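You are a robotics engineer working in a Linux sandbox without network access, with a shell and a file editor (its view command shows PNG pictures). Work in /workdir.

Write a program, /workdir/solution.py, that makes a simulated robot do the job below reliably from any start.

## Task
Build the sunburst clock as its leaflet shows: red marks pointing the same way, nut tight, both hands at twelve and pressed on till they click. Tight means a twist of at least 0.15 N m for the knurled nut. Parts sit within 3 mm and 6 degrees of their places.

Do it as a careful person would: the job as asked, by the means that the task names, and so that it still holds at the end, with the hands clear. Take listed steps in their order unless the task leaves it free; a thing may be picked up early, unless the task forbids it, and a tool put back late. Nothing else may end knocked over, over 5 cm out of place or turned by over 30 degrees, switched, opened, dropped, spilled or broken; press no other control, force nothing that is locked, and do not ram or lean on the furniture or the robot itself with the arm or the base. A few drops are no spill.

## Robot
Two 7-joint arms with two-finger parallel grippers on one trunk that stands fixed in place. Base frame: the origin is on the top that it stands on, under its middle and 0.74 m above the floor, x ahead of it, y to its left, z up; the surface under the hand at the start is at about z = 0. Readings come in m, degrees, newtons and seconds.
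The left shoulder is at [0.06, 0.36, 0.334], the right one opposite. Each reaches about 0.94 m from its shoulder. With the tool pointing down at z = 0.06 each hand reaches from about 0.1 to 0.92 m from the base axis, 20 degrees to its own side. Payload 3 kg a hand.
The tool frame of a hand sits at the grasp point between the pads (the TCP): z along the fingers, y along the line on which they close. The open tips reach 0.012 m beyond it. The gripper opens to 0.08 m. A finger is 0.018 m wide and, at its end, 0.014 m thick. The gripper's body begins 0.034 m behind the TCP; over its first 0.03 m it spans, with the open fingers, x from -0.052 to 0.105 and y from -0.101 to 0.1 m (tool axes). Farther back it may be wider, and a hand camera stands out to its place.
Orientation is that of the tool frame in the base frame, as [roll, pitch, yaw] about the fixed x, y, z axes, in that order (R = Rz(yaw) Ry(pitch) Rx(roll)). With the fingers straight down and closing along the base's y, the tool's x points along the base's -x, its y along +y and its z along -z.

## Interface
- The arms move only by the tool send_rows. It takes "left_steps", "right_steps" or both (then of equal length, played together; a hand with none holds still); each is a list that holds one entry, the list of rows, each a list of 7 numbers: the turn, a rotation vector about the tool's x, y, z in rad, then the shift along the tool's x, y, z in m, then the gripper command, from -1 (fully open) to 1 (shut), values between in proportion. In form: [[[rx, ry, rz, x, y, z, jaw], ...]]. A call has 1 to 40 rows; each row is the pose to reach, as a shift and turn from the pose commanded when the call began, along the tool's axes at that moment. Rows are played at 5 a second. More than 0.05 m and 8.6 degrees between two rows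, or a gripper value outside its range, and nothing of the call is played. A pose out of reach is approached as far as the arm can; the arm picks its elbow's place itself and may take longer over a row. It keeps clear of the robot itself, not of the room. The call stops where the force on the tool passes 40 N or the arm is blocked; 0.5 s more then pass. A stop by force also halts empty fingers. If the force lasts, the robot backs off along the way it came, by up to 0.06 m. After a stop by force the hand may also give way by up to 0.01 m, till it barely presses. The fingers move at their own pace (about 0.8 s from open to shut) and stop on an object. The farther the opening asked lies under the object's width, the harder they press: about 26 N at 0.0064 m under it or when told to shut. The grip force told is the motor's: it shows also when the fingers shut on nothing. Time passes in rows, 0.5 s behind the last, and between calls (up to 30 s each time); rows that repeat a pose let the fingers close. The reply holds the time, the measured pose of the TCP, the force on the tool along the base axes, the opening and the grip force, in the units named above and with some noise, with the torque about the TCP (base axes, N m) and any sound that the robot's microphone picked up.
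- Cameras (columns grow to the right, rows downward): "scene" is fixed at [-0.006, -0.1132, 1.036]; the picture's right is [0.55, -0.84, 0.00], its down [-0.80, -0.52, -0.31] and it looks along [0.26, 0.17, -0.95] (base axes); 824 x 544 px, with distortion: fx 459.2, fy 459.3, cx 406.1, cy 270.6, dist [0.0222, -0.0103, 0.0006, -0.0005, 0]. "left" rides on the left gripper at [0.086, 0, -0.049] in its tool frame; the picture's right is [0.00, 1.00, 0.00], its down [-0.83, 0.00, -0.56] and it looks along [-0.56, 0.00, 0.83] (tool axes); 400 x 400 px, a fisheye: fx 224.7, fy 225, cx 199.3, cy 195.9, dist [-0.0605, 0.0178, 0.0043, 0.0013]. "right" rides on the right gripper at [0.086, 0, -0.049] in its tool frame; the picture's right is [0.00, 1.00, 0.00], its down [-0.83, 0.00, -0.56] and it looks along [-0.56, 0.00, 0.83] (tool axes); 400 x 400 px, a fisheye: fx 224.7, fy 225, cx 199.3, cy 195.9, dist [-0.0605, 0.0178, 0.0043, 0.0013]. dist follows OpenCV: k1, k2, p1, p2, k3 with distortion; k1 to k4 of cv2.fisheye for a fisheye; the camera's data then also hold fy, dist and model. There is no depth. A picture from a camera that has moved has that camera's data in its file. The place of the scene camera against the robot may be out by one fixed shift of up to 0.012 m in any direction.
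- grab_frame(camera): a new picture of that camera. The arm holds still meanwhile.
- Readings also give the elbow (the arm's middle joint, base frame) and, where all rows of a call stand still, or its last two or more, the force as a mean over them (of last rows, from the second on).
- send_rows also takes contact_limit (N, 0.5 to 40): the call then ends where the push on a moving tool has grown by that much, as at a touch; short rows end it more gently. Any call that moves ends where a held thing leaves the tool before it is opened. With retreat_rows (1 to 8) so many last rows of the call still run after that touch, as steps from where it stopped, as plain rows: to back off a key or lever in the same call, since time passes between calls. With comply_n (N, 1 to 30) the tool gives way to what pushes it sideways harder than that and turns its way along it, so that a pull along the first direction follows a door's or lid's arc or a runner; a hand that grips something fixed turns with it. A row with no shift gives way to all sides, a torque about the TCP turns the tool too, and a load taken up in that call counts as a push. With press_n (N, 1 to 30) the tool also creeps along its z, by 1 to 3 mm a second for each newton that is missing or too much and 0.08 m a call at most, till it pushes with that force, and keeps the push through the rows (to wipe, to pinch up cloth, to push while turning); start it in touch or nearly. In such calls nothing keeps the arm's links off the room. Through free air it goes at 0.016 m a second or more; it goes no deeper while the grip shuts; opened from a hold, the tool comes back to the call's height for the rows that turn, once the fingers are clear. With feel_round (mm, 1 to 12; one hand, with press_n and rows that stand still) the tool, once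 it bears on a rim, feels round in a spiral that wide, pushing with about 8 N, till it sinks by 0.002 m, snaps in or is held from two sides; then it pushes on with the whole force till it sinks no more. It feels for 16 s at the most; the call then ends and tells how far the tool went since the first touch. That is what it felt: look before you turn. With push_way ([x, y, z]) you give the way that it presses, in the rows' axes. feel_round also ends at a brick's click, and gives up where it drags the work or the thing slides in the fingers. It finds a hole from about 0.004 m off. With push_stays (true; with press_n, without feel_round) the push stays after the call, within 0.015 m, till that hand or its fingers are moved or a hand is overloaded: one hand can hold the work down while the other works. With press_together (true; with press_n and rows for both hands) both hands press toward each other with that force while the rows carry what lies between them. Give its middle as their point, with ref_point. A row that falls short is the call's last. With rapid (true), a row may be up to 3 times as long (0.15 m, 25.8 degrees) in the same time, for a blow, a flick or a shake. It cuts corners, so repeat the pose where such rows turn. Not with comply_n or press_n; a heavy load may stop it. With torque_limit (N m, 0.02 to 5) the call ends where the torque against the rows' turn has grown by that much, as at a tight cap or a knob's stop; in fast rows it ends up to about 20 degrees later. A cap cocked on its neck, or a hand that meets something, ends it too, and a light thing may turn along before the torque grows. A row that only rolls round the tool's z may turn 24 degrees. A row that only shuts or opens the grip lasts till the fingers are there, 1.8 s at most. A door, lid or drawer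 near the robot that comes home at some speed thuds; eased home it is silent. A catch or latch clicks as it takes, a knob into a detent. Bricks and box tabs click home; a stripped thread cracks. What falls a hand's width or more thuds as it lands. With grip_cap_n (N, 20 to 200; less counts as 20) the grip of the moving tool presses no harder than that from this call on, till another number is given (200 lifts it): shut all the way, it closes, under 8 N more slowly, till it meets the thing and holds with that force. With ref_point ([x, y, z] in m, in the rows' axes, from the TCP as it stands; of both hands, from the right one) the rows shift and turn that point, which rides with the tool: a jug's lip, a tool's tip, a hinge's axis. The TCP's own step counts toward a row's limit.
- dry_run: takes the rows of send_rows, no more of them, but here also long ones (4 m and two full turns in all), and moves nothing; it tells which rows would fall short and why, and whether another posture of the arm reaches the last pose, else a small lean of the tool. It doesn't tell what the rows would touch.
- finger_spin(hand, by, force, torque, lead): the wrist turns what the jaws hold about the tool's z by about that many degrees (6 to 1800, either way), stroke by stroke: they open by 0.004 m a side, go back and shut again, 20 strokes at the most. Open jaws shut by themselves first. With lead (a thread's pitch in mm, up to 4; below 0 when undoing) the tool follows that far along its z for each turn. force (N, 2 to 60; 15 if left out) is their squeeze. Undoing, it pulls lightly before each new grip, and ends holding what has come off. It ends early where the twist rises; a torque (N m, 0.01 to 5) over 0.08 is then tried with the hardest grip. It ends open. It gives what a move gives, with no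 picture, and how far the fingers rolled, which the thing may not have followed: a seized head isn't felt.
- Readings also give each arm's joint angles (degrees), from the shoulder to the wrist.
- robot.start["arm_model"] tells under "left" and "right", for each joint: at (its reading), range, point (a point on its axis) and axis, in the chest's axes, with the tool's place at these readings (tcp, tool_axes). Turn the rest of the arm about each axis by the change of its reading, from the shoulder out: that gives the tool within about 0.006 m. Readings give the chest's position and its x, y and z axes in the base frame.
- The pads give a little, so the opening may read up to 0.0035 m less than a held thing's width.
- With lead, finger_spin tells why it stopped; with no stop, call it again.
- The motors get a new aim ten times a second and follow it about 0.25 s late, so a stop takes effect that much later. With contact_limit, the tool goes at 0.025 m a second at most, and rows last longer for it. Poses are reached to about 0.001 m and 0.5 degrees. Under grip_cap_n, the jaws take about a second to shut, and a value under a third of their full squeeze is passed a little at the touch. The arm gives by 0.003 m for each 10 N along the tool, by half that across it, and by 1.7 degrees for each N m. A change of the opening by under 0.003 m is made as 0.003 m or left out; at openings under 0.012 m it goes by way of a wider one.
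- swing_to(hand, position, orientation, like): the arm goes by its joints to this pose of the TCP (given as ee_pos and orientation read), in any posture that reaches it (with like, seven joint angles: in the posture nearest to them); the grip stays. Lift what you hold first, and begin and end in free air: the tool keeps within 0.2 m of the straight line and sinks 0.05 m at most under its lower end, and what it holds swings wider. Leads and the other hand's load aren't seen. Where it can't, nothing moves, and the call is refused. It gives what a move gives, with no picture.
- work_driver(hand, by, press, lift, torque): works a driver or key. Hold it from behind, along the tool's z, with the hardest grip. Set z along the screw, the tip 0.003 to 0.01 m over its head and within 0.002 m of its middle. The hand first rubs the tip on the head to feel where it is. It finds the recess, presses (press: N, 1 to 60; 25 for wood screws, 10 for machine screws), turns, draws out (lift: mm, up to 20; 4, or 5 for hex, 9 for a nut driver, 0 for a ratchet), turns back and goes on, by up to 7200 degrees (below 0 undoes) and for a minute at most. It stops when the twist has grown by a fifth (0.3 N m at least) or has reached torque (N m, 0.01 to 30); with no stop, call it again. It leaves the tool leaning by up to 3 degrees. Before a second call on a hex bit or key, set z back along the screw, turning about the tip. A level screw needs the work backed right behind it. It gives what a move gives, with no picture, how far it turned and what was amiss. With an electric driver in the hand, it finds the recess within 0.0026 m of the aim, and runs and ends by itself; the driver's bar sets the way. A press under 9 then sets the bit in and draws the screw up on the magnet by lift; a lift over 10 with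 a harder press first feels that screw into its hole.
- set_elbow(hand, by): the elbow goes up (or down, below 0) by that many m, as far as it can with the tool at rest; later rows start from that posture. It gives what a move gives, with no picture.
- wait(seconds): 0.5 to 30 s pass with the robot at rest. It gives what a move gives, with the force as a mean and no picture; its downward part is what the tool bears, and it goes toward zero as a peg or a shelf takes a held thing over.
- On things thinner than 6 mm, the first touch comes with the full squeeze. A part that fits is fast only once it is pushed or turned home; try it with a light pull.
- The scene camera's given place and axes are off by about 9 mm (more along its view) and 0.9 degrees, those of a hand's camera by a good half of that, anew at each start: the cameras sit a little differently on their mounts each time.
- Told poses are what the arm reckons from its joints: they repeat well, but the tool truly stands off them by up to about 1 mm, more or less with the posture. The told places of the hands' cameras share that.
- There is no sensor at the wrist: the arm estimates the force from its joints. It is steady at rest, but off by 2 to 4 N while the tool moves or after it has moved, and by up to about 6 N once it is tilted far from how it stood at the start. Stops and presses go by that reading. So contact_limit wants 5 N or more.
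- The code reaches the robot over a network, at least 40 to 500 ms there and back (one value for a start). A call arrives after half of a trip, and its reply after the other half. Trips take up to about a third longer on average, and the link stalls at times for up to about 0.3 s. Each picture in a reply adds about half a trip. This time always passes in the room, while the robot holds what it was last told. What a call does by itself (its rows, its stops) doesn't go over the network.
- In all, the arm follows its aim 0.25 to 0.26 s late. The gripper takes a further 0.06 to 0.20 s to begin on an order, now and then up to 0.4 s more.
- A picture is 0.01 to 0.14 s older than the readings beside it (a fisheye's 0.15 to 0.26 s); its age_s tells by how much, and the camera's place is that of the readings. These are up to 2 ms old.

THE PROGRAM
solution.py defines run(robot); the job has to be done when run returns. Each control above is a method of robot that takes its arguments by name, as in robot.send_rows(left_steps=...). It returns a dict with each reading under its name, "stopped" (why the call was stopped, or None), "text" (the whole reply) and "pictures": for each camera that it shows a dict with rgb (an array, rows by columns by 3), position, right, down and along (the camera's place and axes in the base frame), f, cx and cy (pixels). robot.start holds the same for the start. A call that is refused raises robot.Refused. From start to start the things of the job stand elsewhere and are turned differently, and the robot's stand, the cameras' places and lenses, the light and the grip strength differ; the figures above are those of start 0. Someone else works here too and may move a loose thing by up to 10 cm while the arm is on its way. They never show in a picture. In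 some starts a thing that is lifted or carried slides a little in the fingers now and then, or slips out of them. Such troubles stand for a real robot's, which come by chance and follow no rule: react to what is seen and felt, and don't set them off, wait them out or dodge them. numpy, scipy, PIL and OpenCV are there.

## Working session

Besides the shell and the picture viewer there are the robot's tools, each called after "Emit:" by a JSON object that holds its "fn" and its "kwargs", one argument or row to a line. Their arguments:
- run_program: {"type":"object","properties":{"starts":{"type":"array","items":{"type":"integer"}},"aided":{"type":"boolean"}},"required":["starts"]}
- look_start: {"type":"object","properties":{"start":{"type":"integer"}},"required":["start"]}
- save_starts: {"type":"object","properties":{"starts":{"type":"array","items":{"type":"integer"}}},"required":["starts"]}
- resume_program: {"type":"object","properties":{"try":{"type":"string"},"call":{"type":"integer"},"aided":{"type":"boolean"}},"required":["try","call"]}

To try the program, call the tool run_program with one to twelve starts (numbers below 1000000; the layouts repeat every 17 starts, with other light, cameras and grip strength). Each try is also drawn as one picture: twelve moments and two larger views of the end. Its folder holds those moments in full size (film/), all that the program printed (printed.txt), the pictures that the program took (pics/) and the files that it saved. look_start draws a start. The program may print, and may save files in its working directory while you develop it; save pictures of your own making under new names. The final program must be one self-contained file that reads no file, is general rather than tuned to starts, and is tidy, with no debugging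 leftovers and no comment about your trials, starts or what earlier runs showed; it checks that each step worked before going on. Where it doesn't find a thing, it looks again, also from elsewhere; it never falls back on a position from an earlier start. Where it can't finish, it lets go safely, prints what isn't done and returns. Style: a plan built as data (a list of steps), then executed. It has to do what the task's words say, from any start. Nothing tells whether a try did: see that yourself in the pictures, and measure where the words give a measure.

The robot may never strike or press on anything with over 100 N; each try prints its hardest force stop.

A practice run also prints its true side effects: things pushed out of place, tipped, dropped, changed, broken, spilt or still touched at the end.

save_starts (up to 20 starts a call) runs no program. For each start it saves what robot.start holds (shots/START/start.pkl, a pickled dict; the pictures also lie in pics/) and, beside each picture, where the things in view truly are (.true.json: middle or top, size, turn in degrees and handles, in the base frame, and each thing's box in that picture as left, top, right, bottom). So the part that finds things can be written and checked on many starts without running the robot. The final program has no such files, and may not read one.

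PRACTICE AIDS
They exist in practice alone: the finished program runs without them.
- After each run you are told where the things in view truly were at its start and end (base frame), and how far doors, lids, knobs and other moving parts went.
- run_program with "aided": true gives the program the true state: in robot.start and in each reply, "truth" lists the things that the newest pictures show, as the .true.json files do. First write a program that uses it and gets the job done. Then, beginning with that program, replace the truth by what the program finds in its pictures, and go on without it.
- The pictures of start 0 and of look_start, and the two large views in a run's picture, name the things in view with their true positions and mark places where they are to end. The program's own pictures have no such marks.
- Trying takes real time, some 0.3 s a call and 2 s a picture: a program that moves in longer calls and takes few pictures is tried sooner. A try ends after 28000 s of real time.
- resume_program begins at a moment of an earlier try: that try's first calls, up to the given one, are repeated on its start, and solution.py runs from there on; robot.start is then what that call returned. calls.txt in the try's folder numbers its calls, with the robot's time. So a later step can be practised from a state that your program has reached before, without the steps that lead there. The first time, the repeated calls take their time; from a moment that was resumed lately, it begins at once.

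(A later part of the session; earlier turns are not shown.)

```bash
cd /workdir && cat src/c_view.py src/d_kin.py
```

```text
# ---------------------------------------------------------------- pictures

CAMERA = pose((0.086, 0, -0.049), np.array([[0, -0.8267, -0.5626], [1, 0, 0], [0, -0.5626, 0.8267]]))
PICTURE_RADIUS = 226


class Mount:
    """How a hand camera truly sits, against the place that is told for it."""

    def __init__(self):
        self.error = np.eye(4)
        self.calibrated = False


def camera_at(place, yaw, tilt):
    """The tool pose that puts the camera at this place."""
    return shift(*place) @ downward(yaw, tilt) @ shift(*-CAMERA[:3, 3])


def camera_on(target, distance, yaw, tilt):
    """The tool pose that has the target in the middle of the picture."""
    return camera_at(target - distance * (downward(yaw, tilt) @ CAMERA)[:3, 2], yaw, tilt)


def unit(vectors):
    return vectors / np.maximum(norm(vectors, axis=-1, keepdims=True), 1e-12)


def log_colour(colours):
    return np.log(np.maximum(colours, 0) + 10)


def gripper_boxes(gap):
    """Lowest and highest corners, in the tool's frame, of the boxes that cover the gripper."""
    boxes = [[(-0.05, -0.11, -0.2), (0.031, 0.11, -0.033)]]
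    for way, (wide, thick, low, high) in product((1, -1), ((0.01, 0.016, -0.02, 0.0125), (0.012, 0.03, -0.04, -0.01))):
        boxes.append(np.sort([(-wide, way * (gap / 2 + 0.001), low), (wide, way * (gap / 2 + thick), high)], 0))
    return np.array(boxes)


class View:
    """One picture of a hand camera."""

    def __init__(self, picture, mount, gap, held=None):
        self.mount, self.gap, self.held = mount, gap, held
        axes = np.stack([picture["right"], picture["down"], picture["along"]], 1)
        self.told = pose(picture["position"], Rotation.from_matrix(axes).as_matrix())
        self.tool = self.told @ inv(CAMERA)
        self.image = cv2.GaussianBlur(np.asarray(picture["rgb"], np.float32), (0, 0), 0.6)
        self.centre = np.array([picture["cx"], picture["cy"]])
        self.focal = np.array([picture["f"], picture["fy"]])
        self.lens = [*picture["dist"][3::-1], 1.0]

    @property
    def camera(self):
        return self.told @ self.mount.error

    def pixels(self, points, camera=None):
        local = carry(inv(self.camera if camera is None else camera), points)
        angle = np.arctan2(norm(local[..., :2], axis=-1), local[..., 2])
        return self.centre + self.focal * unit(local[..., :2]) * (angle * np.polyval(self.lens, angle ** 2))[..., None]

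    def colours(self, pixels):
        """The colours at a two-dimensional array of pixels."""
        return cv2.remap(self.image, pixels.astype(np.float32), None, cv2.INTER_CUBIC)

    def shows(self, points):
        """Which points lie within the picture and not behind the gripper."""
        pixels = self.pixels(points)
        seen = ((pixels > 4) & (pixels < np.array(self.image.shape[1::-1]) - 5)).all(-1)
        seen &= norm(pixels - self.centre, axis=-1) < PICTURE_RADIUS
        eye = carry(inv(self.tool), self.camera[:3, 3])
        sight = carry(inv(self.tool), points) - eye + 1e-9
        doubt = 0.0 if self.mount.calibrated else 0.006
        for low, high in gripper_boxes(self.gap):
            a, b = (low - doubt - eye) / sight, (high + doubt - eye) / sight
            seen &= np.minimum(a, b).max(-1).clip(0) > np.maximum(a, b).min(-1).clip(None, 1)
        return seen


# ---------------------------------------------------------------- fitting an outline

PROFILE_STEP = 0.25
WEAKEST_EDGE = 0.07

# Pieces of the outline, their points in the part's frame, where each was seen, and its normal there.
Matches = namedtuple("Matches", "pieces points pixels normals found")


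def match_edges(view, shape, where, reach, covers):
    """Looks for each visible piece of the outline within reach pixels of where it should be."""
    edges, eye = shape.edges, carry(inv(where), view.camera[:3, 3])
    outward = unit(np.cross(edges.tangents, eye - edges.points))
    points = edges.points + outward * edges.bulge[:, None, None]
    wall = np.cross(edges.tangents[:, 1], (0, 0, 1))
    keep = edges.facing * (wall * (eye - points[:, 1])).sum(1) >= 0
    keep &= ~shape.hides(points[:, 1] + wall * 0.8 * MM, eye)
    for side in (-1, 1):
        probes = carry(where, points[:, 1 + side] + outward[:, 1] * (side + 0.5) * 0.6 * MM)
        keep &= view.shows(probes)
        for cover in covers:
            keep &= ~cover.shape.hides(carry(inv(cover.pose), probes), carry(inv(cover.pose), view.camera[:3, 3]))
    points, count = points[keep], keep.sum()
    if not count:
        return Matches(np.zeros(0, int), np.zeros((0, 3)), np.zeros((0, 2)), np.zeros((0, 2)), np.zeros(0, bool))

    pixels = view.pixels(carry(where, points))
    along = unit(view.pixels(carry(where, points + 1e-5 * edges.tangents[keep])) - pixels)
    normals = np.stack([-along[..., 1], along[..., 0]], -1)
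    offsets = np.arange(-reach - 2.5, reach + 2.6, PROFILE_STEP)
    profiles = view.colours((pixels[:, :, None] + normals[:, :, None] * offsets[:, None]).reshape(3 * count, -1, 2))
    profiles = profiles.reshape(count, 3, -1, 3).mean(1)

    rows, logs = np.arange(count), log_colour(profiles)
    tones = np.array([TONES[tone] for tone in edges.tone[keep]])
    steps = np.einsum("nkc,nc->nk", logs[:, 5:-15] - logs[:, 15:-5], tones)
    best = (steps * np.exp(-0.4 * (offsets[10:-10] / reach) ** 2)).argmax(1)
    near = profiles[rows[:, None], best[:, None] + np.arange(21)]
    slopes = np.einsum("nkc,nc->nk", near[:, :-6] - near[:, 6:], near[:, 5] - near[:, 15])
    peak = slopes[:, 1:-1].argmax(1) + 1
    a, b, c = (slopes[rows, peak + k] for k in (-1, 0, 1))
    offset = offsets[best + peak + 3] + PROFILE_STEP * np.clip((a - c) / np.minimum(a - 2 * b + c, -1e-6) / 2, -1, 1)
    found = (steps[rows, best] > WEAKEST_EDGE) & (b >= a) & (b >= c)
    return Matches(np.flatnonzero(keep), points[:, 1], pixels[:, 1] + normals[:, 1] * offset[:, None], normals[:, 1], found)


def misfit(view, matches, where, camera=None):
    """How many pixels each edge that was found lies off the outline."""
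    off = view.pixels(carry(where, matches.points), camera) - matches.pixels
    return (off * matches.normals).sum(1)[matches.found]


def settle(residuals, spread, start, scale):
    """Robust least squares for numbers that are expected within spread of zero."""
    x = np.array(start, float)
    for _ in range(4):
        off = residuals(x)
        rates = np.stack([residuals(x + 1e-6 * step) - off for step in np.eye(len(x))], 1) / 1e-6
        weighted = rates.T / (scale ** 2 + off ** 2) / 2
        x -= np.linalg.solve(weighted @ rates + np.diag(spread ** -2.0), weighted @ off + x / spread ** 2)
    return x


def leeway(across, up, tilt, spin):
    """How far a pose may be off: across and up in mm, tilt and spin in degrees."""
    return np.r_[np.array([across, across, up]) * MM, np.radians([tilt, tilt, spin])]


def fit(shape, views, guess, spread, reach=4.0, covers=lambda view, where: (), carrier=lambda view: np.eye(4)):
    """The part near a guessed pose; its quality is the share of its visible outline that was found."""
    x = np.zeros(6)
    for span in [r for r in (12.0, 8.0, 6.0, 4.0, 3.0, 2.0, 1.5, 1.5) if r <= reach]:
        places = [carrier(view) @ guess for view in views]
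        matches = [match_edges(view, shape, place @ twist(x), span, covers(view, place @ twist(x)))
                   for view, place in zip(views, places)]

        def residuals(change):
            moved = twist(change)
            return np.concatenate([misfit(v, m, p @ moved) for v, m, p in zip(views, matches, places)])

        x = settle(residuals, spread, x, span / 4)
    visible = sum(len(m.found) for m in matches)
    quality = (abs(residuals(x)) < 0.8).sum() / max(visible, len(shape.edges.bulge) / 6)
    thing = Thing(shape, guess @ twist(x), quality)
    thing.matches = matches
    return thing


def calibrate(views, backs):
    """The mount's error and the back's pose that explain all views, and how many pixels the worst is off."""
    mount = views[0].mount
    first, x = level(backs[0].pose, 0.0), np.zeros(12)
    matches = [back.matches[0] for back in backs]

    def misfits(change):
        where = first @ twist(change[6:])
        return [misfit(view, m, where, view.told @ mount.error @ twist(change[:6])) for view, m in zip(views, matches)]

    for scale in (8.0, 2.0, 0.5, 0.4):
        x = settle(lambda change: np.concatenate(misfits(change)),
                   np.r_[leeway(8, 8, 1, 1), leeway(20, 1, 0.3, 3)], x, scale)
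    return mount.error @ twist(x[:6]), first @ twist(x[6:]), max(np.median(abs(off)) for off in misfits(x))


# ---------------------------------------------------------------- searching the table

DIRECTIONS = 16
ROSE = np.array([(np.cos(a), np.sin(a)) for a in np.arange(DIRECTIONS) * 2 * np.pi / DIRECTIONS], np.float32)


def edge_evidence(view, grid, z, tone, facing):
    """For each direction and each place at height z: how much it looks like such an edge, and if it is seen."""
    points = np.dstack([grid, np.full(grid.shape[:2], z)])
    pixels = view.pixels(points)
    shade = cv2.GaussianBlur(log_colour(view.colours(pixels)) @ np.float32(TONES[tone]), (0, 0), 0.8)
    slope = -np.dstack(np.gradient(shade))
    stretch = 1 / np.maximum(norm(np.gradient(pixels, axis=0), axis=2), 0.3).clip(None, 1)
    size = norm(slope, axis=2) + 1e-6
    strength = np.clip(size * stretch / 0.04 - 0.4, 0, 1)
    agreement = np.clip((slope @ ROSE.T) / size[..., None] * 5 - 3.8, 0, 1) * strength[..., None]
    agreement = cv2.blur(cv2.dilate(agreement.astype(np.float32), np.ones((3, 3))), (3, 3))
    seen = view.shows(points)[..., None] & (facing * ((view.camera[:2, 3] - grid) @ ROSE.T) >= 0)
    return np.moveaxis([(agreement - 0.35) * seen, seen], -1, 1).astype(np.float32)


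def search(shape, views, centre, extent, z, cell, count, headings=None, vacant=lambda places: True):
    """The likeliest poses of a part that lies flat at height z, within extent of the centre."""
    edges = shape.edges
    pick = np.linspace(0, len(edges.bulge) - 1, min(len(edges.bulge), 160)).astype(int)
    outward = unit(np.cross(edges.tangents[pick, 1], (0, 0, 1)))
    points = edges.points[pick, 1] + outward * edges.bulge[pick, None]
    layers = list(zip(np.round(points[:, 2] / (2 * cell)) * 2 * cell + z, edges.tone[pick], edges.facing[pick]))
    radius = norm(points[:, :2], axis=1).max()
    border, size = int(radius / cell) + 2, (np.broadcast_to(extent, 2) / cell).astype(int)
    grid = np.dstack(np.meshgrid(*(c + np.arange(-n - border, n + border + 1) * cell
                                   for c, n in zip(centre, size)), indexing="ij"))
    evidence = {}
    for layer in set(layers):
        votes, voters = sum(edge_evidence(view, grid, *layer) for view in views)
        evidence[layer] = votes / np.maximum(voters, 1) ** 0.75
    best, best_heading = np.full(2 * size + 1, -np.inf), np.zeros(2 * size + 1)
    for angle in np.arange(*(headings or (0, 360 / shape.symmetry)), np.degrees(2 * cell / radius)):
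        cells = np.round(spun(points[:, :2], angle) / cell).astype(int) + border
        ways = (spun(outward[:, :2], angle) @ ROSE.T).argmax(1)
        score = np.zeros(best.shape, np.float32)
        for layer, (i, j), way in zip(layers, cells, ways):
            score += evidence[layer][way, i:i + best.shape[0], j:j + best.shape[1]]
        best_heading[score > best] = angle
        best = np.maximum(best, score)
    grid = grid[border:-border, border:-border]
    peaks = np.argwhere((best > 0) & (best == cv2.dilate(best, np.ones((9, 9)))) & vacant(grid))
    peaks = peaks[np.argsort(-best[tuple(peaks.T)])][:count]
    return [shift(*grid[i, j], z) @ turn("z", best_heading[i, j]) for i, j in peaks]


# ---------------------------------------------------------------- the arms' build

# Modified DH rows (a, d, alpha) of the right arm; the left arm is its mirror image.
LINKS = [(0, 0.333, 0), (0, 0, -90), (0, 0.316, 90), (0.0825, 0, 90),
         (-0.0825, 0.384, -90), (0, 0, 90), (0.088, 0, 90)]
LINK_STARTS = [shift(a) @ turn("x", alpha) @ shift(z=d) for a, d, alpha in LINKS]
JOINT_SIGN = np.array([1, 1, 1, -1, 1, -1, 1])
JOINT_ZERO = np.array([0, 0, 0, 0, 0, 180, 45])
JOINT_RANGE = np.array([[-164, 164], [-99, 99], [-164, 164], [6, 174],
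                        [-164, 164], [-33, 179], [-209, 119]])
FLANGE = shift(z=0.2072) @ turn("z", 135)
MIRROR = {"right": np.eye(4), "left": np.diag([1.0, -1, 1, 1])}
ROOT = {side: MIRROR[side] @ shift(0.06, -0.36, 0.001) for side in SIDES}
TIP = 0.012
TOOL = 8

# Balls that cover an arm: link (8 is the tool), centre in that link's frame, radius.
ARM = np.array([
    *[(0, .006, .007, z, .0603) for z in (.068, .1, .127)], (0, -.072, 0, .05, .065),
    (1, 0, 0, -.17, .056), (1, 0, 0, -.12, .056), (1, 0, -.04, -.06, .056),
    (1, 0, -.03, 0, .058), (1, 0, -.075, 0, .056),
    (2, 0, 0, .03, .058), (2, 0, 0, .075, .056), (2, 0, -.06, .04, .056),
    (2, 0, -.12, 0, .056), (2, 0, -.17, 0, .056),
    (3, 0, 0, -.1, .057), (3, .04, .03, -.04, .055), (3, .08, .06, 0, .054),
    (4, 0, 0, .06, .054), (4, -.04, .03, .03, .054), (4, -.08, .095, 0, .057),
    (5, 0, 0, -.22, .057), (5, 0, .045, -.18, .045), (5, 0, .075, -.13, .035),
    (5, 0, .085, -.07, .035), (5, 0, .08, 0, .05), (5, 0, .03, 0, .05),
    (6, 0, 0, .009, .05), (6, .045, 0, 0, .047), (6, .088, .04, 0, .045), (6, .088, 0, 0, .045),
    (7, 0, 0, .07, .045), (7, .04, .04, .085, .03)])
GRIPPER_BODY = np.array([*[(TOOL, 0, y, z, .029) for y in (-.074, -.037, 0, .037, .074) for z in (-.063, -.085)],
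                         (TOOL, -.028, 0, -.07, .024), (TOOL, .085, 0, -.07, .02)])
NO_LOAD = np.zeros((0, 5))


def guarded(gap):
    """The balls of an arm and its gripper that the robot's own guard keeps apart."""
    ends = [(TOOL, 0, way * y, z, radius) for way in (1, -1)
            for y, z, radius in ((.0835, -.045, .0203), (.0817, -.079, .0208), (gap / 2 + .007, .005, .0126))]
    return np.vstack([ARM, ends, (TOOL, -.0126, 0, -.0593, .043), (TOOL, .0835, 0, -.07, .0254)])


BALL_LINK = guarded(0.0)[:, 0].astype(int)
# How much room that guard wants round each ball.
GUARD = np.where(BALL_LINK == 0, 0.031, 0.023)
SELF_PAIRS = np.array([(a, b) for a, b in product(range(len(BALL_LINK)), repeat=2)
                       if (BALL_LINK[a] <= 2 and BALL_LINK[b] >= 5)
                       or (BALL_LINK[a] == 5 and BALL_LINK[b] == TOOL)]).T
# The trunk between the arms: its pole, its bracket and its foot.
TRUNK = np.array([*[(0.013 - 0.235 * z, 0, z, 0.022) for z in np.arange(0.14, 1.0, 0.025)],
                  *[(x, 0, 0.12, 0.032) for x in (-0.09, -0.05, -0.01, 0.035)],
                  (-0.01, 0, 0.025, 0.058), (-0.01, 0, 0.065, 0.058)])


def link(joint, degrees):
    angle = np.radians(JOINT_SIGN[joint] * np.asarray(degrees, float) + JOINT_ZERO[joint])
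    spin = np.zeros(angle.shape + (4, 4))
    spin[..., 0, 0] = spin[..., 1, 1] = np.cos(angle)
    spin[..., 1, 0], spin[..., 0, 1] = np.sin(angle), -np.sin(angle)
    spin[..., 2, 2] = spin[..., 3, 3] = 1
    return LINK_STARTS[joint] @ spin


def link_frames(side, postures):
    """The frames of the base, the seven links and the tool, for each posture."""
    postures = np.asarray(postures, float)
    frames = [np.broadcast_to(ROOT[side], postures.shape[:-1] + (4, 4))]
    for joint in range(7):
        frames.append(frames[-1] @ link(joint, postures[..., joint]))
    frames.append(frames[-1] @ FLANGE @ MIRROR[side])
    return np.stack(frames, -3)


def tool_of(side, postures):
    return link_frames(side, postures)[..., TOOL, :, :]


def ball_centres(frames, balls):
    owners = frames[..., balls[:, 0].astype(int), :3, :]
    return np.einsum("...ij,...j->...i", owners[..., :3], balls[:, 1:4]) + owners[..., 3]


def range_left(postures):
    return np.minimum(postures - JOINT_RANGE[:, 0], JOINT_RANGE[:, 1] - postures)


def postures_for(side, tool):
    """The postures that put the tool at this pose, sampled along the last joint."""
    q7 = np.arange(*JOINT_RANGE[6], 2.0)
    wrist = inv(ROOT[side]) @ tool @ MIRROR[side] @ inv(FLANGE) @ inv(link(6, q7))
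    reach = np.array([0, 0, LINKS[0][1]]) - wrist[:, :3, 3]
    upper, offset, fore = LINKS[2][1], LINKS[3][0], LINKS[4][1]
    a, b = np.hypot(upper, offset), np.hypot(fore, offset)
    bend = (a * a + b * b - (reach ** 2).sum(1)) / (2 * a * b)
    q4 = 180 - np.degrees(np.arccos(np.clip(bend, -1, 1))
                          - np.arctan2(offset, upper) - np.arctan2(offset, fore))
    in_forearm = inv(link(3, q4) @ link(4, 0 * q7))[:, :3] @ [0, 0, -upper, 1]
    in_wrist = np.einsum("nij,ni->nj", wrist[:, :3, :3], reach)
    cone = in_forearm[:, 2] / np.hypot(in_wrist[:, 0], in_wrist[:, 1])
    found = []
    for wrist_way, shoulder_way in product((1, -1), repeat=2):
        q6 = np.arctan2(in_wrist[:, 0], in_wrist[:, 1]) + wrist_way * np.arccos(np.clip(cone, -1, 1))
        q6 = 90 + wrap(90 - np.degrees(q6))
        turned = np.einsum("nij,nj->ni", link(5, q6)[:, :3, :3], in_wrist)
        q5 = wrap(np.degrees(np.arctan2(in_forearm[:, 1], in_forearm[:, 0])
                             - np.arctan2(turned[:, 1], turned[:, 0])))
        axes = shoulder_way * (wrist @ inv(link(3, q4) @ link(4, q5) @ link(5, q6)))
        q1 = np.degrees(np.arctan2(axes[:, 1, 2], axes[:, 0, 2]))
        q2 = shoulder_way * np.degrees(np.arccos(np.clip(shoulder_way * axes[:, 2, 2], -1, 1)))
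        q3 = np.degrees(np.arctan2(axes[:, 2, 1], -axes[:, 2, 0]))
        found.append(np.stack([q1, q2, q3, q4, q5, q6, q7], 1)[(abs(bend) < 1) & (abs(cone) < 1)])
    found = np.vstack(found)
    return found[range_left(found).min(1) > 0] if len(found) else found


def follow(side, postures, tool):
    """The postures after moving the tool to a pose nearby with the least joint motion."""
    handed = JOINT_SIGN * MIRROR[side][1, 1]
    for _ in range(3):
        frames = link_frames(side, postures)
        now = frames[:, TOOL]
        axes = frames[:, 1:8, :3, 2] * handed[:, None]
        levers = now[:, None, :3, 3] - frames[:, 1:8, :3, 3]
        rates = np.concatenate([np.cross(axes, levers), axes], 2)
        error = np.c_[tool[:3, 3] - now[:, :3, 3],
                      Rotation.from_matrix(tool[:3, :3] @ now[:, :3, :3].transpose(0, 2, 1)).as_rotvec()]
        weights = np.linalg.solve(rates.transpose(0, 2, 1) @ rates + 1e-6 * np.eye(6), error[..., None])
        postures = postures + np.degrees(rates @ weights)[..., 0]
    return postures


def distances(points, balls):
    """From each point to the nearest of these balls (x, y, z, radius)."""
    squares = (points ** 2).sum(-1)[..., None] - 2 * points @ balls[:, :3].T + (balls[:, :3] ** 2).sum(1)
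    return (np.sqrt(np.maximum(squares, 0)) - balls[:, 3]).min(-1)


def followed(side, posture, goal):
    """The posture after a straight move of the tool."""
    for stop in between(tool_of(side, posture), goal, 0.04):
        posture = follow(side, posture[None], stop)[0]
    return posture


def between(start, goal, step, swivel=8.0):
    """Poses on the straight way from start (left out) to goal."""
    spin = untwist(inv(start) @ goal)[3:]
    way = goal[:3, 3] - start[:3, 3]
    count = int(np.ceil(max(norm(way) / step, np.degrees(norm(spin)) / swivel, 1)))
    return [pose(start[:3, 3] + way * k / count,
                 start[:3, :3] @ Rotation.from_rotvec(spin * k / count).as_matrix())
            for k in range(1, count + 1)]


# ---------------------------------------------------------------- keeping clear

MARGIN = 0.006
TRAVEL_HEIGHT = 0.062
WALL_BEHIND_LEAFLET = 0.21
CLUTTER_HEIGHT = 0.085
HOVER = 0.06
BASES = np.vstack([np.c_[carry(ROOT[side], ARM[:, 1:4]), ARM[:, 4] + GUARD[0]][ARM[:, 0] == 0] for side in SIDES])


def hand_fits(tool, gap, margin=MARGIN):
    """Whether the gripper alone has room beside the arms' bases and the trunk."""
    hand = guarded(gap)[BALL_LINK == TOOL]
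    return (distances(carry(tool, hand[:, 1:4]), np.vstack([BASES, TRUNK])) - hand[:, 4]).min() > margin


def lifted(frame, by=HOVER):
    return shift(z=by) @ frame


def raised(tool, gap, by=HOVER):
    """The tool so much higher: straight above, or back along its fingers where a base is in the way."""
    if all(hand_fits(lifted(tool, z), gap, 2 * MARGIN) for z in (HOVER / 2, HOVER)):
        return lifted(tool, by)
    return tool @ shift(z=by / tool[2, 2])


class Room:
    """What the arms have to keep clear of: each other, the trunk, the leaflet, the table's load."""

    def __init__(self):
        self.postures = {}
        self.leaflet = None
        self.clock = None
        self.clutter = None

    @contextmanager
    def supposing(self, side, posture):
        """For planning: takes one arm to stand in this posture."""
        actual, self.postures[side] = self.postures[side], posture
        yield
        self.postures[side] = actual

    def clearance(self, side, postures, gap, load=NO_LOAD, floor=0.0):
        """The smallest free space in each posture; the load's balls have to stay above the floor."""
        frames = link_frames(side, postures)
        return np.minimum(self.from_robot(side, frames, gap, load), self.from_things(frames, load, floor))

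    def from_robot(self, side, frames, gap, load):
        balls, other = np.vstack([guarded(gap), load]), SIDES[1 - SIDES.index(side)]
        centres, radii = ball_centres(frames, balls), balls[:, 4]
        a, b = SELF_PAIRS
        own = norm(centres[:, a] - centres[:, b], axis=2) - radii[a] - radii[b] - GUARD[a]
        other_balls = guarded(0.04)
        other_arm = np.c_[ball_centres(link_frames(other, self.postures[other]), other_balls), other_balls[:, 4] + GUARD]
        moving = balls[:, 0] >= 2
        rest = distances(centres[:, moving], np.vstack([TRUNK, other_arm])) - radii[moving]
        return np.minimum(own.min(1), rest.min(1))

    def from_things(self, frames, load, floor):
        balls = np.vstack([ARM[ARM[:, 0] >= 2], GRIPPER_BODY, load])
        centres, is_load = ball_centres(frames, balls), np.arange(len(balls)) >= len(balls) - len(load)
        z = centres[..., 2]
        gaps = [z - np.where(is_load, floor - MARGIN, np.where(balls[:, 0] <= 4, 0.2, max(floor - MARGIN, 0.004)))]
        if self.leaflet is None:
            gaps.append(np.maximum(z - LEAFLET_HEIGHT, 0.38 - centres[..., 0]))
        else:
            x, y, _ = np.moveaxis(carry(inv(self.leaflet), centres), -1, 0)
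            slope = np.radians(LEAFLET_SLOPE)
            ahead = np.maximum(z * np.cos(slope) - x * np.sin(slope), z - LEAFLET_HEIGHT)
            gaps.append(np.maximum(ahead, abs(y) - LEAFLET_WIDTH / 2) - 0.006)
            gaps.append(WALL_BEHIND_LEAFLET - x)
        if self.clutter is not None:
            gaps.append(np.maximum(z - CLUTTER_HEIGHT, -carry(inv(self.clutter), centres)[..., 0]))
        if self.clock is not None:
            off_axis = norm(centres[..., :2] - self.clock[:2, 3], axis=2)
            for radius, height in ((0.155, 0.023), (0.06, 0.036), (0.004, 0.053)):
                gaps.append(np.where(is_load, 1.0, np.maximum(off_axis - radius, z - height)))
        return (np.min(gaps, 0) - balls[:, 4]).min(1)

    def best_posture(self, side, tools, near, gap, load=NO_LOAD):
        """Cost and posture at the last of these poses, from which rows lead back through the others."""
        if not all(hand_fits(tool, gap) for tool in tools):
            return np.inf, None
        postures = postures_for(side, tools[0])
        cost = np.zeros(len(postures))
        for tool in [tools[0], *(stop for a, b in zip(tools, tools[1:]) for stop in between(a, b, 0.035, 15.0))]:
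            if not len(postures):
                break
            before, postures = postures, follow(side, postures, tool)
            frames, jump = link_frames(side, postures), abs(postures - before).max(1)
            space = self.clearance(side, postures, gap, load)
            keep = (space > MARGIN) & (range_left(postures).min(1) > 2) & (jump < 40)
            keep &= norm(frames[:, TOOL, :3, 3] - tool[:3, 3], axis=1) < 0.5 * MM
            postures, space, jump, elbow = postures[keep], space[keep], jump[keep], frames[keep, 4, 2, 3]
            strain = (2 * np.exp(-range_left(postures) / 7).sum(1) + 3 * np.exp(-space / 0.015)
                      + 30 * np.maximum(0.62 - elbow, 0) ** 2 + (postures[:, 4] / 120) ** 2
                      + (np.maximum(jump - 16, 0) / 8) ** 2)
            cost = np.maximum(cost[keep], strain)
        if not len(postures):
            return np.inf, None
        cost = cost + ((postures[:, [0, 2]] - [20, 10]) ** 2).sum(1) / 110 ** 2 + norm(postures - near, axis=1) / 500
        return cost.min(), postures[cost.argmin()]

    def passable(self, side, route, gap, load):
        """Whether the joints can go straight from posture to posture, at a safe height."""
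        steps = np.vstack([np.linspace(a, b, 2 + int(abs(b - a).max() / 3)) for a, b in zip(route, route[1:])])
        spaces = self.clearance(side, steps, gap, load, TRAVEL_HEIGHT)
        from_start, from_goal = (abs(steps - steps[end]).max(1) for end in (0, -1))
        needed = np.minimum(np.minimum(spaces[0] + from_start * 4e-4, spaces[-1] + from_goal * 4e-4) - 0.002, 0.018)
        return bool((spaces > needed).all() and tool_of(side, steps)[:, 2, 2].max() < -0.45)

    def route(self, side, goal, gap, load, chance, roundabout=False):
        """Postures that lead to the goal, or None."""
        start = self.postures[side]

        def moved(posture, x, z):
            there = followed(side, posture, shift(x, 0, z) @ tool_of(side, posture))
            return np.clip(there, *(JOINT_RANGE + [3, -3]).T)

        def detours():
            middle = (start + goal) / 2
            if not roundabout:
                yield []
                for way in ((0, 0.04), (0, 0.1), (0, 0.18), (-0.12, 0.1), (-0.25, 0.1)):
                    yield [moved(middle, *way)]
                    yield [moved(start, *way), moved(goal, *way)]
            for spread in np.linspace(8, 45, 400):
                aside = chance.normal(0, spread, 7) * [1, 0.4, 1, 0.6, 0.6, 0.6, 1.5]
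                ends = np.clip([start + aside, middle + aside, goal + aside], *(JOINT_RANGE + [8, -8]).T)
                yield [ends[1]]
                yield [ends[0], ends[2]]

        for stops in detours():
            if self.passable(side, [start, *stops, goal], gap, load):
                return [*stops, goal]
        return None
```

```bash
cd /workdir && cat src/e_arm.py src/f_bench.py
```

```text
# ---------------------------------------------------------------- one arm

OPEN = 0.08
GIVE = 0.3 * MM
LONGEST_SWING = np.array([50, 40, 50, 40, 90, 50, 170])
# Out of the way to the side, with the shoulder's bulges turned different ways.
PARKED = np.array([[-50.0, -25, 0, 130, 0, 75, -45], [5, -25, -55, 122, -20, 70, -45],
                   [45, -20, -95, 112, -20, 62, -45], [-100, -15, 35, 125, 9, 68, -45]])


class Arm:
    """One arm with its gripper and camera. Its poses are kept in the frame of that camera's data."""

    def __init__(self, robot, side, room):
        self.robot, self.side, self.room = robot, side, room
        self.mount = Mount()
        self.chance = np.random.default_rng(0)
        self.offsets = []
        self.jaw = OPEN
        self.held, self.held_gap = None, 0.0
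        self.clicks = 0
        self.read(robot.start)

    def read(self, reply, aim=None):
        """Takes in a reply. The pose last aimed at is kept for as long as the tool follows it."""
        name = self.side + "_"
        self.reading = np.array(reply[name + "ee_pos"])
        self.tool = pose(self.reading + (np.mean(self.offsets[-8:], 0) if self.offsets else 0),
                         Rotation.from_euler("xyz", reply[name + "orientation"], degrees=True).as_matrix())
        self.aim = aim if aim is not None and self.at(aim) and not reply["stopped"] else self.tool
        self.gap = reply[name + "finger_gap"]
        self.force = np.array(reply[name + "force"])
        self.room.postures[self.side] = np.array(reply[name + "joint angles"])
        self.reply = reply
        self.clicks += any(line.startswith("heard") and ("snap" in line or "click" in line)
                           for line in reply["text"].splitlines())
        return reply

    def at(self, goal, within=1.1 * MM):
        return norm(self.tool[:3, 3] - goal[:3, 3]) < within and angle_of(inv(self.tool) @ goal) < within / MM

    @property
    def posture(self):
        return self.room.postures[self.side]

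    def load(self):
        """Balls round the fingers and what they hold."""
        balls = [(TOOL, 0, way * (self.gap / 2 + 0.008), z, r)
                 for way in (1, -1) for z, r in ((0.002, 0.011), (-0.02, 0.016))]
        if self.held is not None:
            balls += [(TOOL, *point, 0.004) for point in carry(self.held.pose, self.held.shape.corners)]
        return np.array(balls)

    def look(self):
        self.rows([np.eye(4)])
        picture = self.robot.grab_frame(camera=self.side)["pictures"][self.side]
        view = View(picture, self.mount, self.gap, self.held)
        self.offsets.append(view.tool[:3, 3] - self.reading)
        self.tool = view.tool
        return view

    def rows(self, steps, gaps=None, **options):
        """Plays steps that are given in the tool's frame; returns why they were stopped, or None."""
        rows = [[*map(float, untwist(step)[[3, 4, 5, 0, 1, 2]]), float(np.clip(1 - 2 * gap / OPEN, -1, 1))]
                for step, gap in zip(steps, gaps or [self.jaw] * len(steps))]
        try:
            reply = self.robot.send_rows(**{self.side + "_steps": [rows]}, **options)
        except self.robot.Refused as refusal:
            raise Setback(f"the {self.side} arm refused a move ({refusal})")
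        return self.read(reply, None if "press_n" in options else self.aim @ steps[-1])["stopped"]

    def glide(self, goal, step=0.025, **options):
        """Moves the tool straight toward the goal; returns why it stopped, or None."""
        stops = between(self.aim, goal, step)
        for first in range(0, len(stops), 40):
            stopped = self.rows([inv(self.aim) @ stop for stop in stops[first:first + 40]], **options)
            if stopped:
                return stopped
        return None

    def move(self, goal, step=0.025, **options):
        """A straight move through free air."""
        for _ in range(3):
            stopped = self.glide(goal, step, **options)
            if self.at(goal):
                return
        if not self.at(goal, 2.5 * MM):
            raise Setback(f"the {self.side} arm did not get there ({stopped or 'out of reach'})")

    def rise(self, by, step=0.025):
        return self.glide(shift(z=by) @ self.aim, step)

    def withdraw(self):
        """Rises out of whatever the fingers are among."""
        lowest = (carry(self.tool, self.load()[:, 1:4])[:, 2] - self.load()[:, 4]).min()
        if lowest < TRAVEL_HEIGHT:
            self.glide(raised(self.aim, self.gap, TRAVEL_HEIGHT + 0.005 - lowest), 0.012)

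    def press(self, force, steps=(np.eye(4),) * 4, **options):
        """Pushes straight down with this force while the steps are played."""
        return self.rows(steps, press_n=force, push_way=(-self.tool[2, :3]).tolist(), **options)

    def ease(self):
        """Takes back the push that is left after pressing."""
        self.rise(np.clip(self.force[2], 0, 40) * GIVE)

    def set_jaw(self, gap):
        self.jaw = gap
        self.rows([np.eye(4)] * 3)

    def route(self, goal, roundabout=False):
        return self.room.route(self.side, goal, self.gap, self.load(), self.chance, roundabout)

    def swing(self, goal):
        """Takes the arm by its joints to a posture, on a way that keeps clear of everything."""
        if self.jaw == 0 and self.held is None:
            raise Setback(f"the {self.side} hand has not let go")
        for attempt in range(4):
            route = self.route(goal, attempt > 0)
            if route is None:
                break
            try:
                for start, end in zip([self.posture, *route], route):
                    for posture in np.linspace(start, end, 2 + int((abs(end - start) / LONGEST_SWING).max()))[1:]:
                        self.hop(posture)
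                return
            except self.robot.Refused:
                continue
        raise Setback(f"the {self.side} arm found no free way")

    def hop(self, posture):
        tool = tool_of(self.side, posture)
        reply = self.read(self.robot.swing_to(
            hand=self.side, position=tool[:3, 3].tolist(), like=posture.tolist(),
            orientation=Rotation.from_matrix(tool[:3, :3]).as_euler("xyz", degrees=True).tolist()))
        if reply["stopped"]:
            raise Setback(f"the {self.side} arm was stopped ({reply['stopped']})")

    def swing_to(self, tool):
        _, posture = self.room.best_posture(self.side, [tool], self.posture, self.gap, self.load())
        if posture is None:
            raise Setback(f"the {self.side} arm cannot stand there")
        self.swing(posture)

    def park(self, posture=PARKED[0]):
        if abs(self.posture - posture)[:6].max() > 12:
            self.swing(np.r_[posture[:6], np.clip(self.posture[6], -140, 50)])


# ---------------------------------------------------------------- what lies where

TABLE_MIDDLE, TABLE_EXTENT = (0.28, -0.08), (0.38, 0.68)
# Camera places (x, y to the arm's own side, z) and tilts from which the table is seen.
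LOOKOUTS = [((0.32, 0.10, 0.40), 10), ((0.17, 0.15, 0.37), 20), ((0.32, 0.42, 0.40), 20)]
# Distance, yaw and tilt of the views of the back that calibrate a camera, with spares.
CALIBRATION_VIEWS = [(0.24, -20, 30), (0.17, -20, 0), (0.16, 70, 15), (0.15, 150, 0),
                     (0.2, 30, 20), (0.19, 110, 10), (0.2, -70, 10), (0.22, 0, 0), (0.22, 90, 0)]
KIT = [(DIAL, 1), (NUT, 1), (MINUTE_HAND, 1), (HOUR_HAND, 1), (BROWN_RAY, 3), (TEAL_RAY, 3)]
RAYS, HANDS = (BROWN_RAY, TEAL_RAY), (HOUR_HAND, MINUTE_HAND)
SMALL = (NUT, *HANDS)
# The heights at which a loose part may lie: on the rays' rest; on the back, the rays and the dial.
REST_HEIGHT, ON_CLOCK = 0.01, (0.018, 0.026, 0.029)
SEARCH_PLACES = list(product((0.42, 0.18), (-0.25, 0.25, -0.5, 0.0, 0.5)))


def apart(a, b):
    return norm(a[:2, 3] - b[:2, 3])


def on_table(shape):
    return (0.0, REST_HEIGHT) if shape in RAYS else (0.0,)


def share_found(thing, pieces):
    """How much of these pieces of its outline was found, or None if too few were in sight."""
    found = np.concatenate([m.found[pieces[m.pieces]] for m in thing.matches])
    return found.mean() if len(found) >= 5 else None


def is_back(back, heading_known):
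    """Whether a fit agrees with the back's rings, its spokes and its red mark."""
    spokes, mark = share_found(back, BACK.edges.bulge > 0), share_found(back, BACK.edges.tone == "red")
    return back.quality > 0.5 and (spokes or 0) > 0.5 and (heading_known if mark is None else mark > 0.4)


class Bench:
    """The arms, and what their cameras have found out about the table."""

    def __init__(self, robot):
        self.room = Room()
        self.arms = {side: Arm(robot, side, self.room) for side in SIDES}
        self.back = None
        self.mounted = []
        self.loose = []
        self.lost = {}
        self.kit_places, self.ray_places = [], []

    def other(self, arm):
        return self.arms[SIDES[1 - SIDES.index(arm.side)]]

    def set_back(self, where):
        self.back = self.room.clock = where

    def clock(self, back):
        """The parts that are on the back, where they are when it lies at this pose."""
        return [Thing(part.shape, back @ part.pose) for part in self.mounted]

    def covers(self, view, back):
        held = [Thing(view.held.shape, view.tool @ view.held.pose)] if view.held else []
        return self.clock(back) + held

    def fit_back(self, views, guess, spread, reach):
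        return fit(BACK, views, guess, spread, reach, self.covers)

    def seek_back(self, view):
        """The back, wherever it lies in this picture, or None."""
        if self.back is None:
            guesses = search(BACK, [view], TABLE_MIDDLE, TABLE_EXTENT, 0.0, 0.004, 3)
        else:
            way = heading(self.back)
            guesses = search(BACK, [view], self.back[:2, 3], 0.13, 0.0, 0.003, 3, (way - 28, way + 28))
        spread = leeway(4, 1.5, 0.3, 2) if view.mount.calibrated else leeway(8, 8, 1, 3)
        nearest = max((self.fit_back([view], guess, spread, 8) for guess in guesses),
                      key=lambda back: back.quality, default=None)
        if nearest is None:
            return None
        for angle in (0, 60, -60, 120, -120, 180):
            back = self.fit_back([view], nearest.pose @ turn("z", angle), spread, 3)
            if is_back(back, self.back is not None and not angle):
                return back
        return None

    def see_back(self, arm, view):
        """Brings the back's pose up to date; False if the arm had to go and look for it."""
        back = self.fit_back([view], self.back, leeway(2, 1, 0.3, 1), 6)
        back = back if is_back(back, True) else self.seek_back(view)
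        if back:
            self.set_back(back.pose)
            return True
        arm.withdraw()
        for view in chain(self.views_of(arm, self.back[:3, 3], 0.28), self.lookouts(arm)):
            back = self.seek_back(view)
            if back:
                self.set_back(back.pose)
                return False
        raise Setback("the clock back is out of sight")

    def views_of(self, arm, place, distance):
        """Pictures of a place from the sides that the arm gets to."""
        self.other(arm).park()
        for yaw in (0, 90, -90, 45, -45, 180):
            for tilt in (15, 35):
                try:
                    arm.swing_to(camera_on(place, distance, yaw, tilt))
                except Setback:
                    continue
                yield arm.look()
                break

    def lookouts(self, arm, places=LOOKOUTS):
        """Takes a picture from each of these places that the arm gets to."""
        self.other(arm).park()
        for (x, y, z), tilt in places:
            try:
                arm.swing_to(camera_at((x, y if arm.side == "left" else -y, z), 0, tilt))
            except Setback:
                continue
            yield arm.look()

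    def find_back_and_leaflet(self):
        for arm in self.arms.values():
            for view in self.lookouts(arm):
                if self.room.leaflet is None:
                    guesses = search(LEAFLET, [view], (0.52, -0.1), (0.2, 0.36), 0.0, 0.004, 1, (-25, 25))
                    leaflets = [fit(LEAFLET, [view], guess, leeway(10, 6, 1, 3), 8) for guess in guesses]
                    if leaflets and leaflets[0].quality > 0.75:
                        self.room.leaflet = level(leaflets[0].pose, 0.0)
                back = self.seek_back(view)
                if back:
                    self.set_back(level(back.pose, 0.0))
                if self.back is not None and self.room.leaflet is not None:
                    return
        if self.back is None:
            raise Setback("the clock back was not found")

    def calibrate(self, arm):
        """Learns how the arm's camera sits, from views of the back."""
        self.other(arm).park()
        views, backs = [], []
        for distance, yaw, tilt in CALIBRATION_VIEWS * 2:
            try:
                arm.swing_to(camera_on(carry(self.back, (0, 0, 0.018)), distance,
                                       -yaw if arm.side == "left" else yaw, tilt))
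            except Setback:
                continue
            view = arm.look()
            back = self.seek_back(view)
            if back is None:
                continue
            if apart(back.pose, self.back) > 0.03:
                views, backs = [], []
            self.set_back(level(back.pose, 0.0))
            views, backs = views[-3:] + [view], backs[-3:] + [back]
            if len(views) == 4:
                error, where, worst = calibrate(views, backs)
                if worst < 0.7:
                    arm.mount.error, arm.mount.calibrated = error, True
                    backs = [self.fit_back([view], where, leeway(1, 1, 0.3, 0.3), 2) for view in views]
                    arm.mount.error, where, _ = calibrate(views, backs)
                    return self.set_back(where)
        raise Setback(f"the {arm.side} camera could not be calibrated")

    def vacant(self, places, keep_off=0.11):
        """Where a part could lie that is not yet known, at least keep_off from the clock's axis."""
        vacant = norm(places - self.back[:2, 3], axis=-1) >= keep_off
        for x, y, radius in ((0.05, 0.36, 0.08), (0.05, -0.36, 0.08), (-0.01, 0, 0.06)):
            vacant &= norm(places - (x, y), axis=-1) > radius
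        if self.room.leaflet is not None:
            x, y = np.moveaxis((places - self.room.leaflet[:2, 3]) @ self.room.leaflet[:2, :2], -1, 0)
            vacant &= (x < 0) | (abs(y) > LEAFLET_WIDTH / 2)
        for thing in self.loose:
            outline = carry(thing.pose, thing.shape.corners)[:, :2]
            for corner in np.linspace(outline, outline.mean(0), 6).reshape(-1, 2):
                vacant &= norm(places - corner, axis=-1) > 0.012
        return vacant

    def seek(self, shape, views, count, centre=TABLE_MIDDLE, extent=TABLE_EXTENT, heights=(0.0,), shun=()):
        """Notes up to so many more loose parts of a shape, away from the places to shun."""
        shun = [*shun, *(part.pose for part in self.clock(self.back) if part.shape is shape)]
        things = []
        for z in heights:
            def vacant(places):
                free = self.vacant(places, 0.0 if z > REST_HEIGHT else 0.065 if self.kit_places else 0.11)
                for where in shun:
                    free &= norm(places - where[:2, 3], axis=-1) > 0.015
                return free

            guesses = search(shape, views, centre, extent, z, 0.003 if shape is DIAL else 0.002, 4 * count + 2,
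                             vacant=vacant)
            things += [fit(shape, views, guess, leeway(3, 0.5, 0.3, 6), 3) for guess in guesses]
        found = []
        for thing in things:
            thing.quality *= min(2.2 * sum(len(m.found) for m in thing.matches) / len(shape.edges.bulge), 1)
        for thing in sorted(things, key=lambda thing: -thing.quality):
            if thing.quality > 0.5 and len(found) < count and self.vacant(thing.pose[:2, 3], 0.0):
                found.append(Thing(shape, level(thing.pose, thing.pose[2, 3]), thing.quality))
                self.loose.append(found[-1])
        return found

    def seek_near(self, shape, place, shun=()):
        """Looks closely round a place for one more loose part of a shape."""
        on_clock = norm(place[:2] - self.back[:2, 3]) < 0.2
        for arm in sorted(self.arms.values(), key=lambda arm: abs(ROOT[arm.side][1, 3] - place[1])):
            views = list(islice(self.views_of(arm, np.r_[place[:2], 0.0], 0.25), 2))
            if views:
                back = on_clock and self.seek_back(views[-1])
                if back:
                    self.set_back(back.pose)
                found = self.seek(shape, views, 1, place[:2], 0.15, on_table(shape) + ON_CLOCK * int(on_clock), shun)
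                if found:
                    return found
        return []

    def look_for(self, shape):
        """Finds a part that is missing: where it was last seen, then all over the table, then more closely."""
        lost = self.lost.get(shape, [])
        found = self.seek_near(shape, lost[-1][:3, 3]) if lost else []
        if not found:
            views = [view for arm in self.arms.values() for view in self.lookouts(arm)]
            found = self.seek(shape, views, 1, heights=on_table(shape), shun=lost)
        for place in [self.back[:2, 3], *SEARCH_PLACES]:
            found = found or self.seek_near(shape, np.array(place))
        if not found:
            raise Setback(f"no {shape.name} was found")
        return found

    def lose(self, shape, where):
        """Notes that a part is not, or no longer, at this pose."""
        self.lost.setdefault(shape, []).append(where)

    def survey(self, step):
        """Finds the back and the leaflet, calibrates both cameras, and finds the loose parts."""
        for arm in self.arms.values():
            arm.rise(max(0.36 - arm.tool[2, 3], 0.01), 0.04)
        self.find_back_and_leaflet()
        views = []
        for arm in self.arms.values():
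            if not arm.mount.calibrated:
                self.calibrate(arm)
            views += self.lookouts(arm)
        self.loose = []
        for shape, count in KIT:
            self.seek(shape, views, count, heights=on_table(shape)[-1:])
        self.kit_places = [thing.pose[:2, 3] for thing in self.loose if thing.shape not in RAYS]
        self.ray_places = [thing.pose for thing in self.loose if thing.shape in RAYS]
        if self.ray_places:
            self.room.clutter = level(np.median(self.ray_places, 0), 0.0) @ shift(0.095)
```

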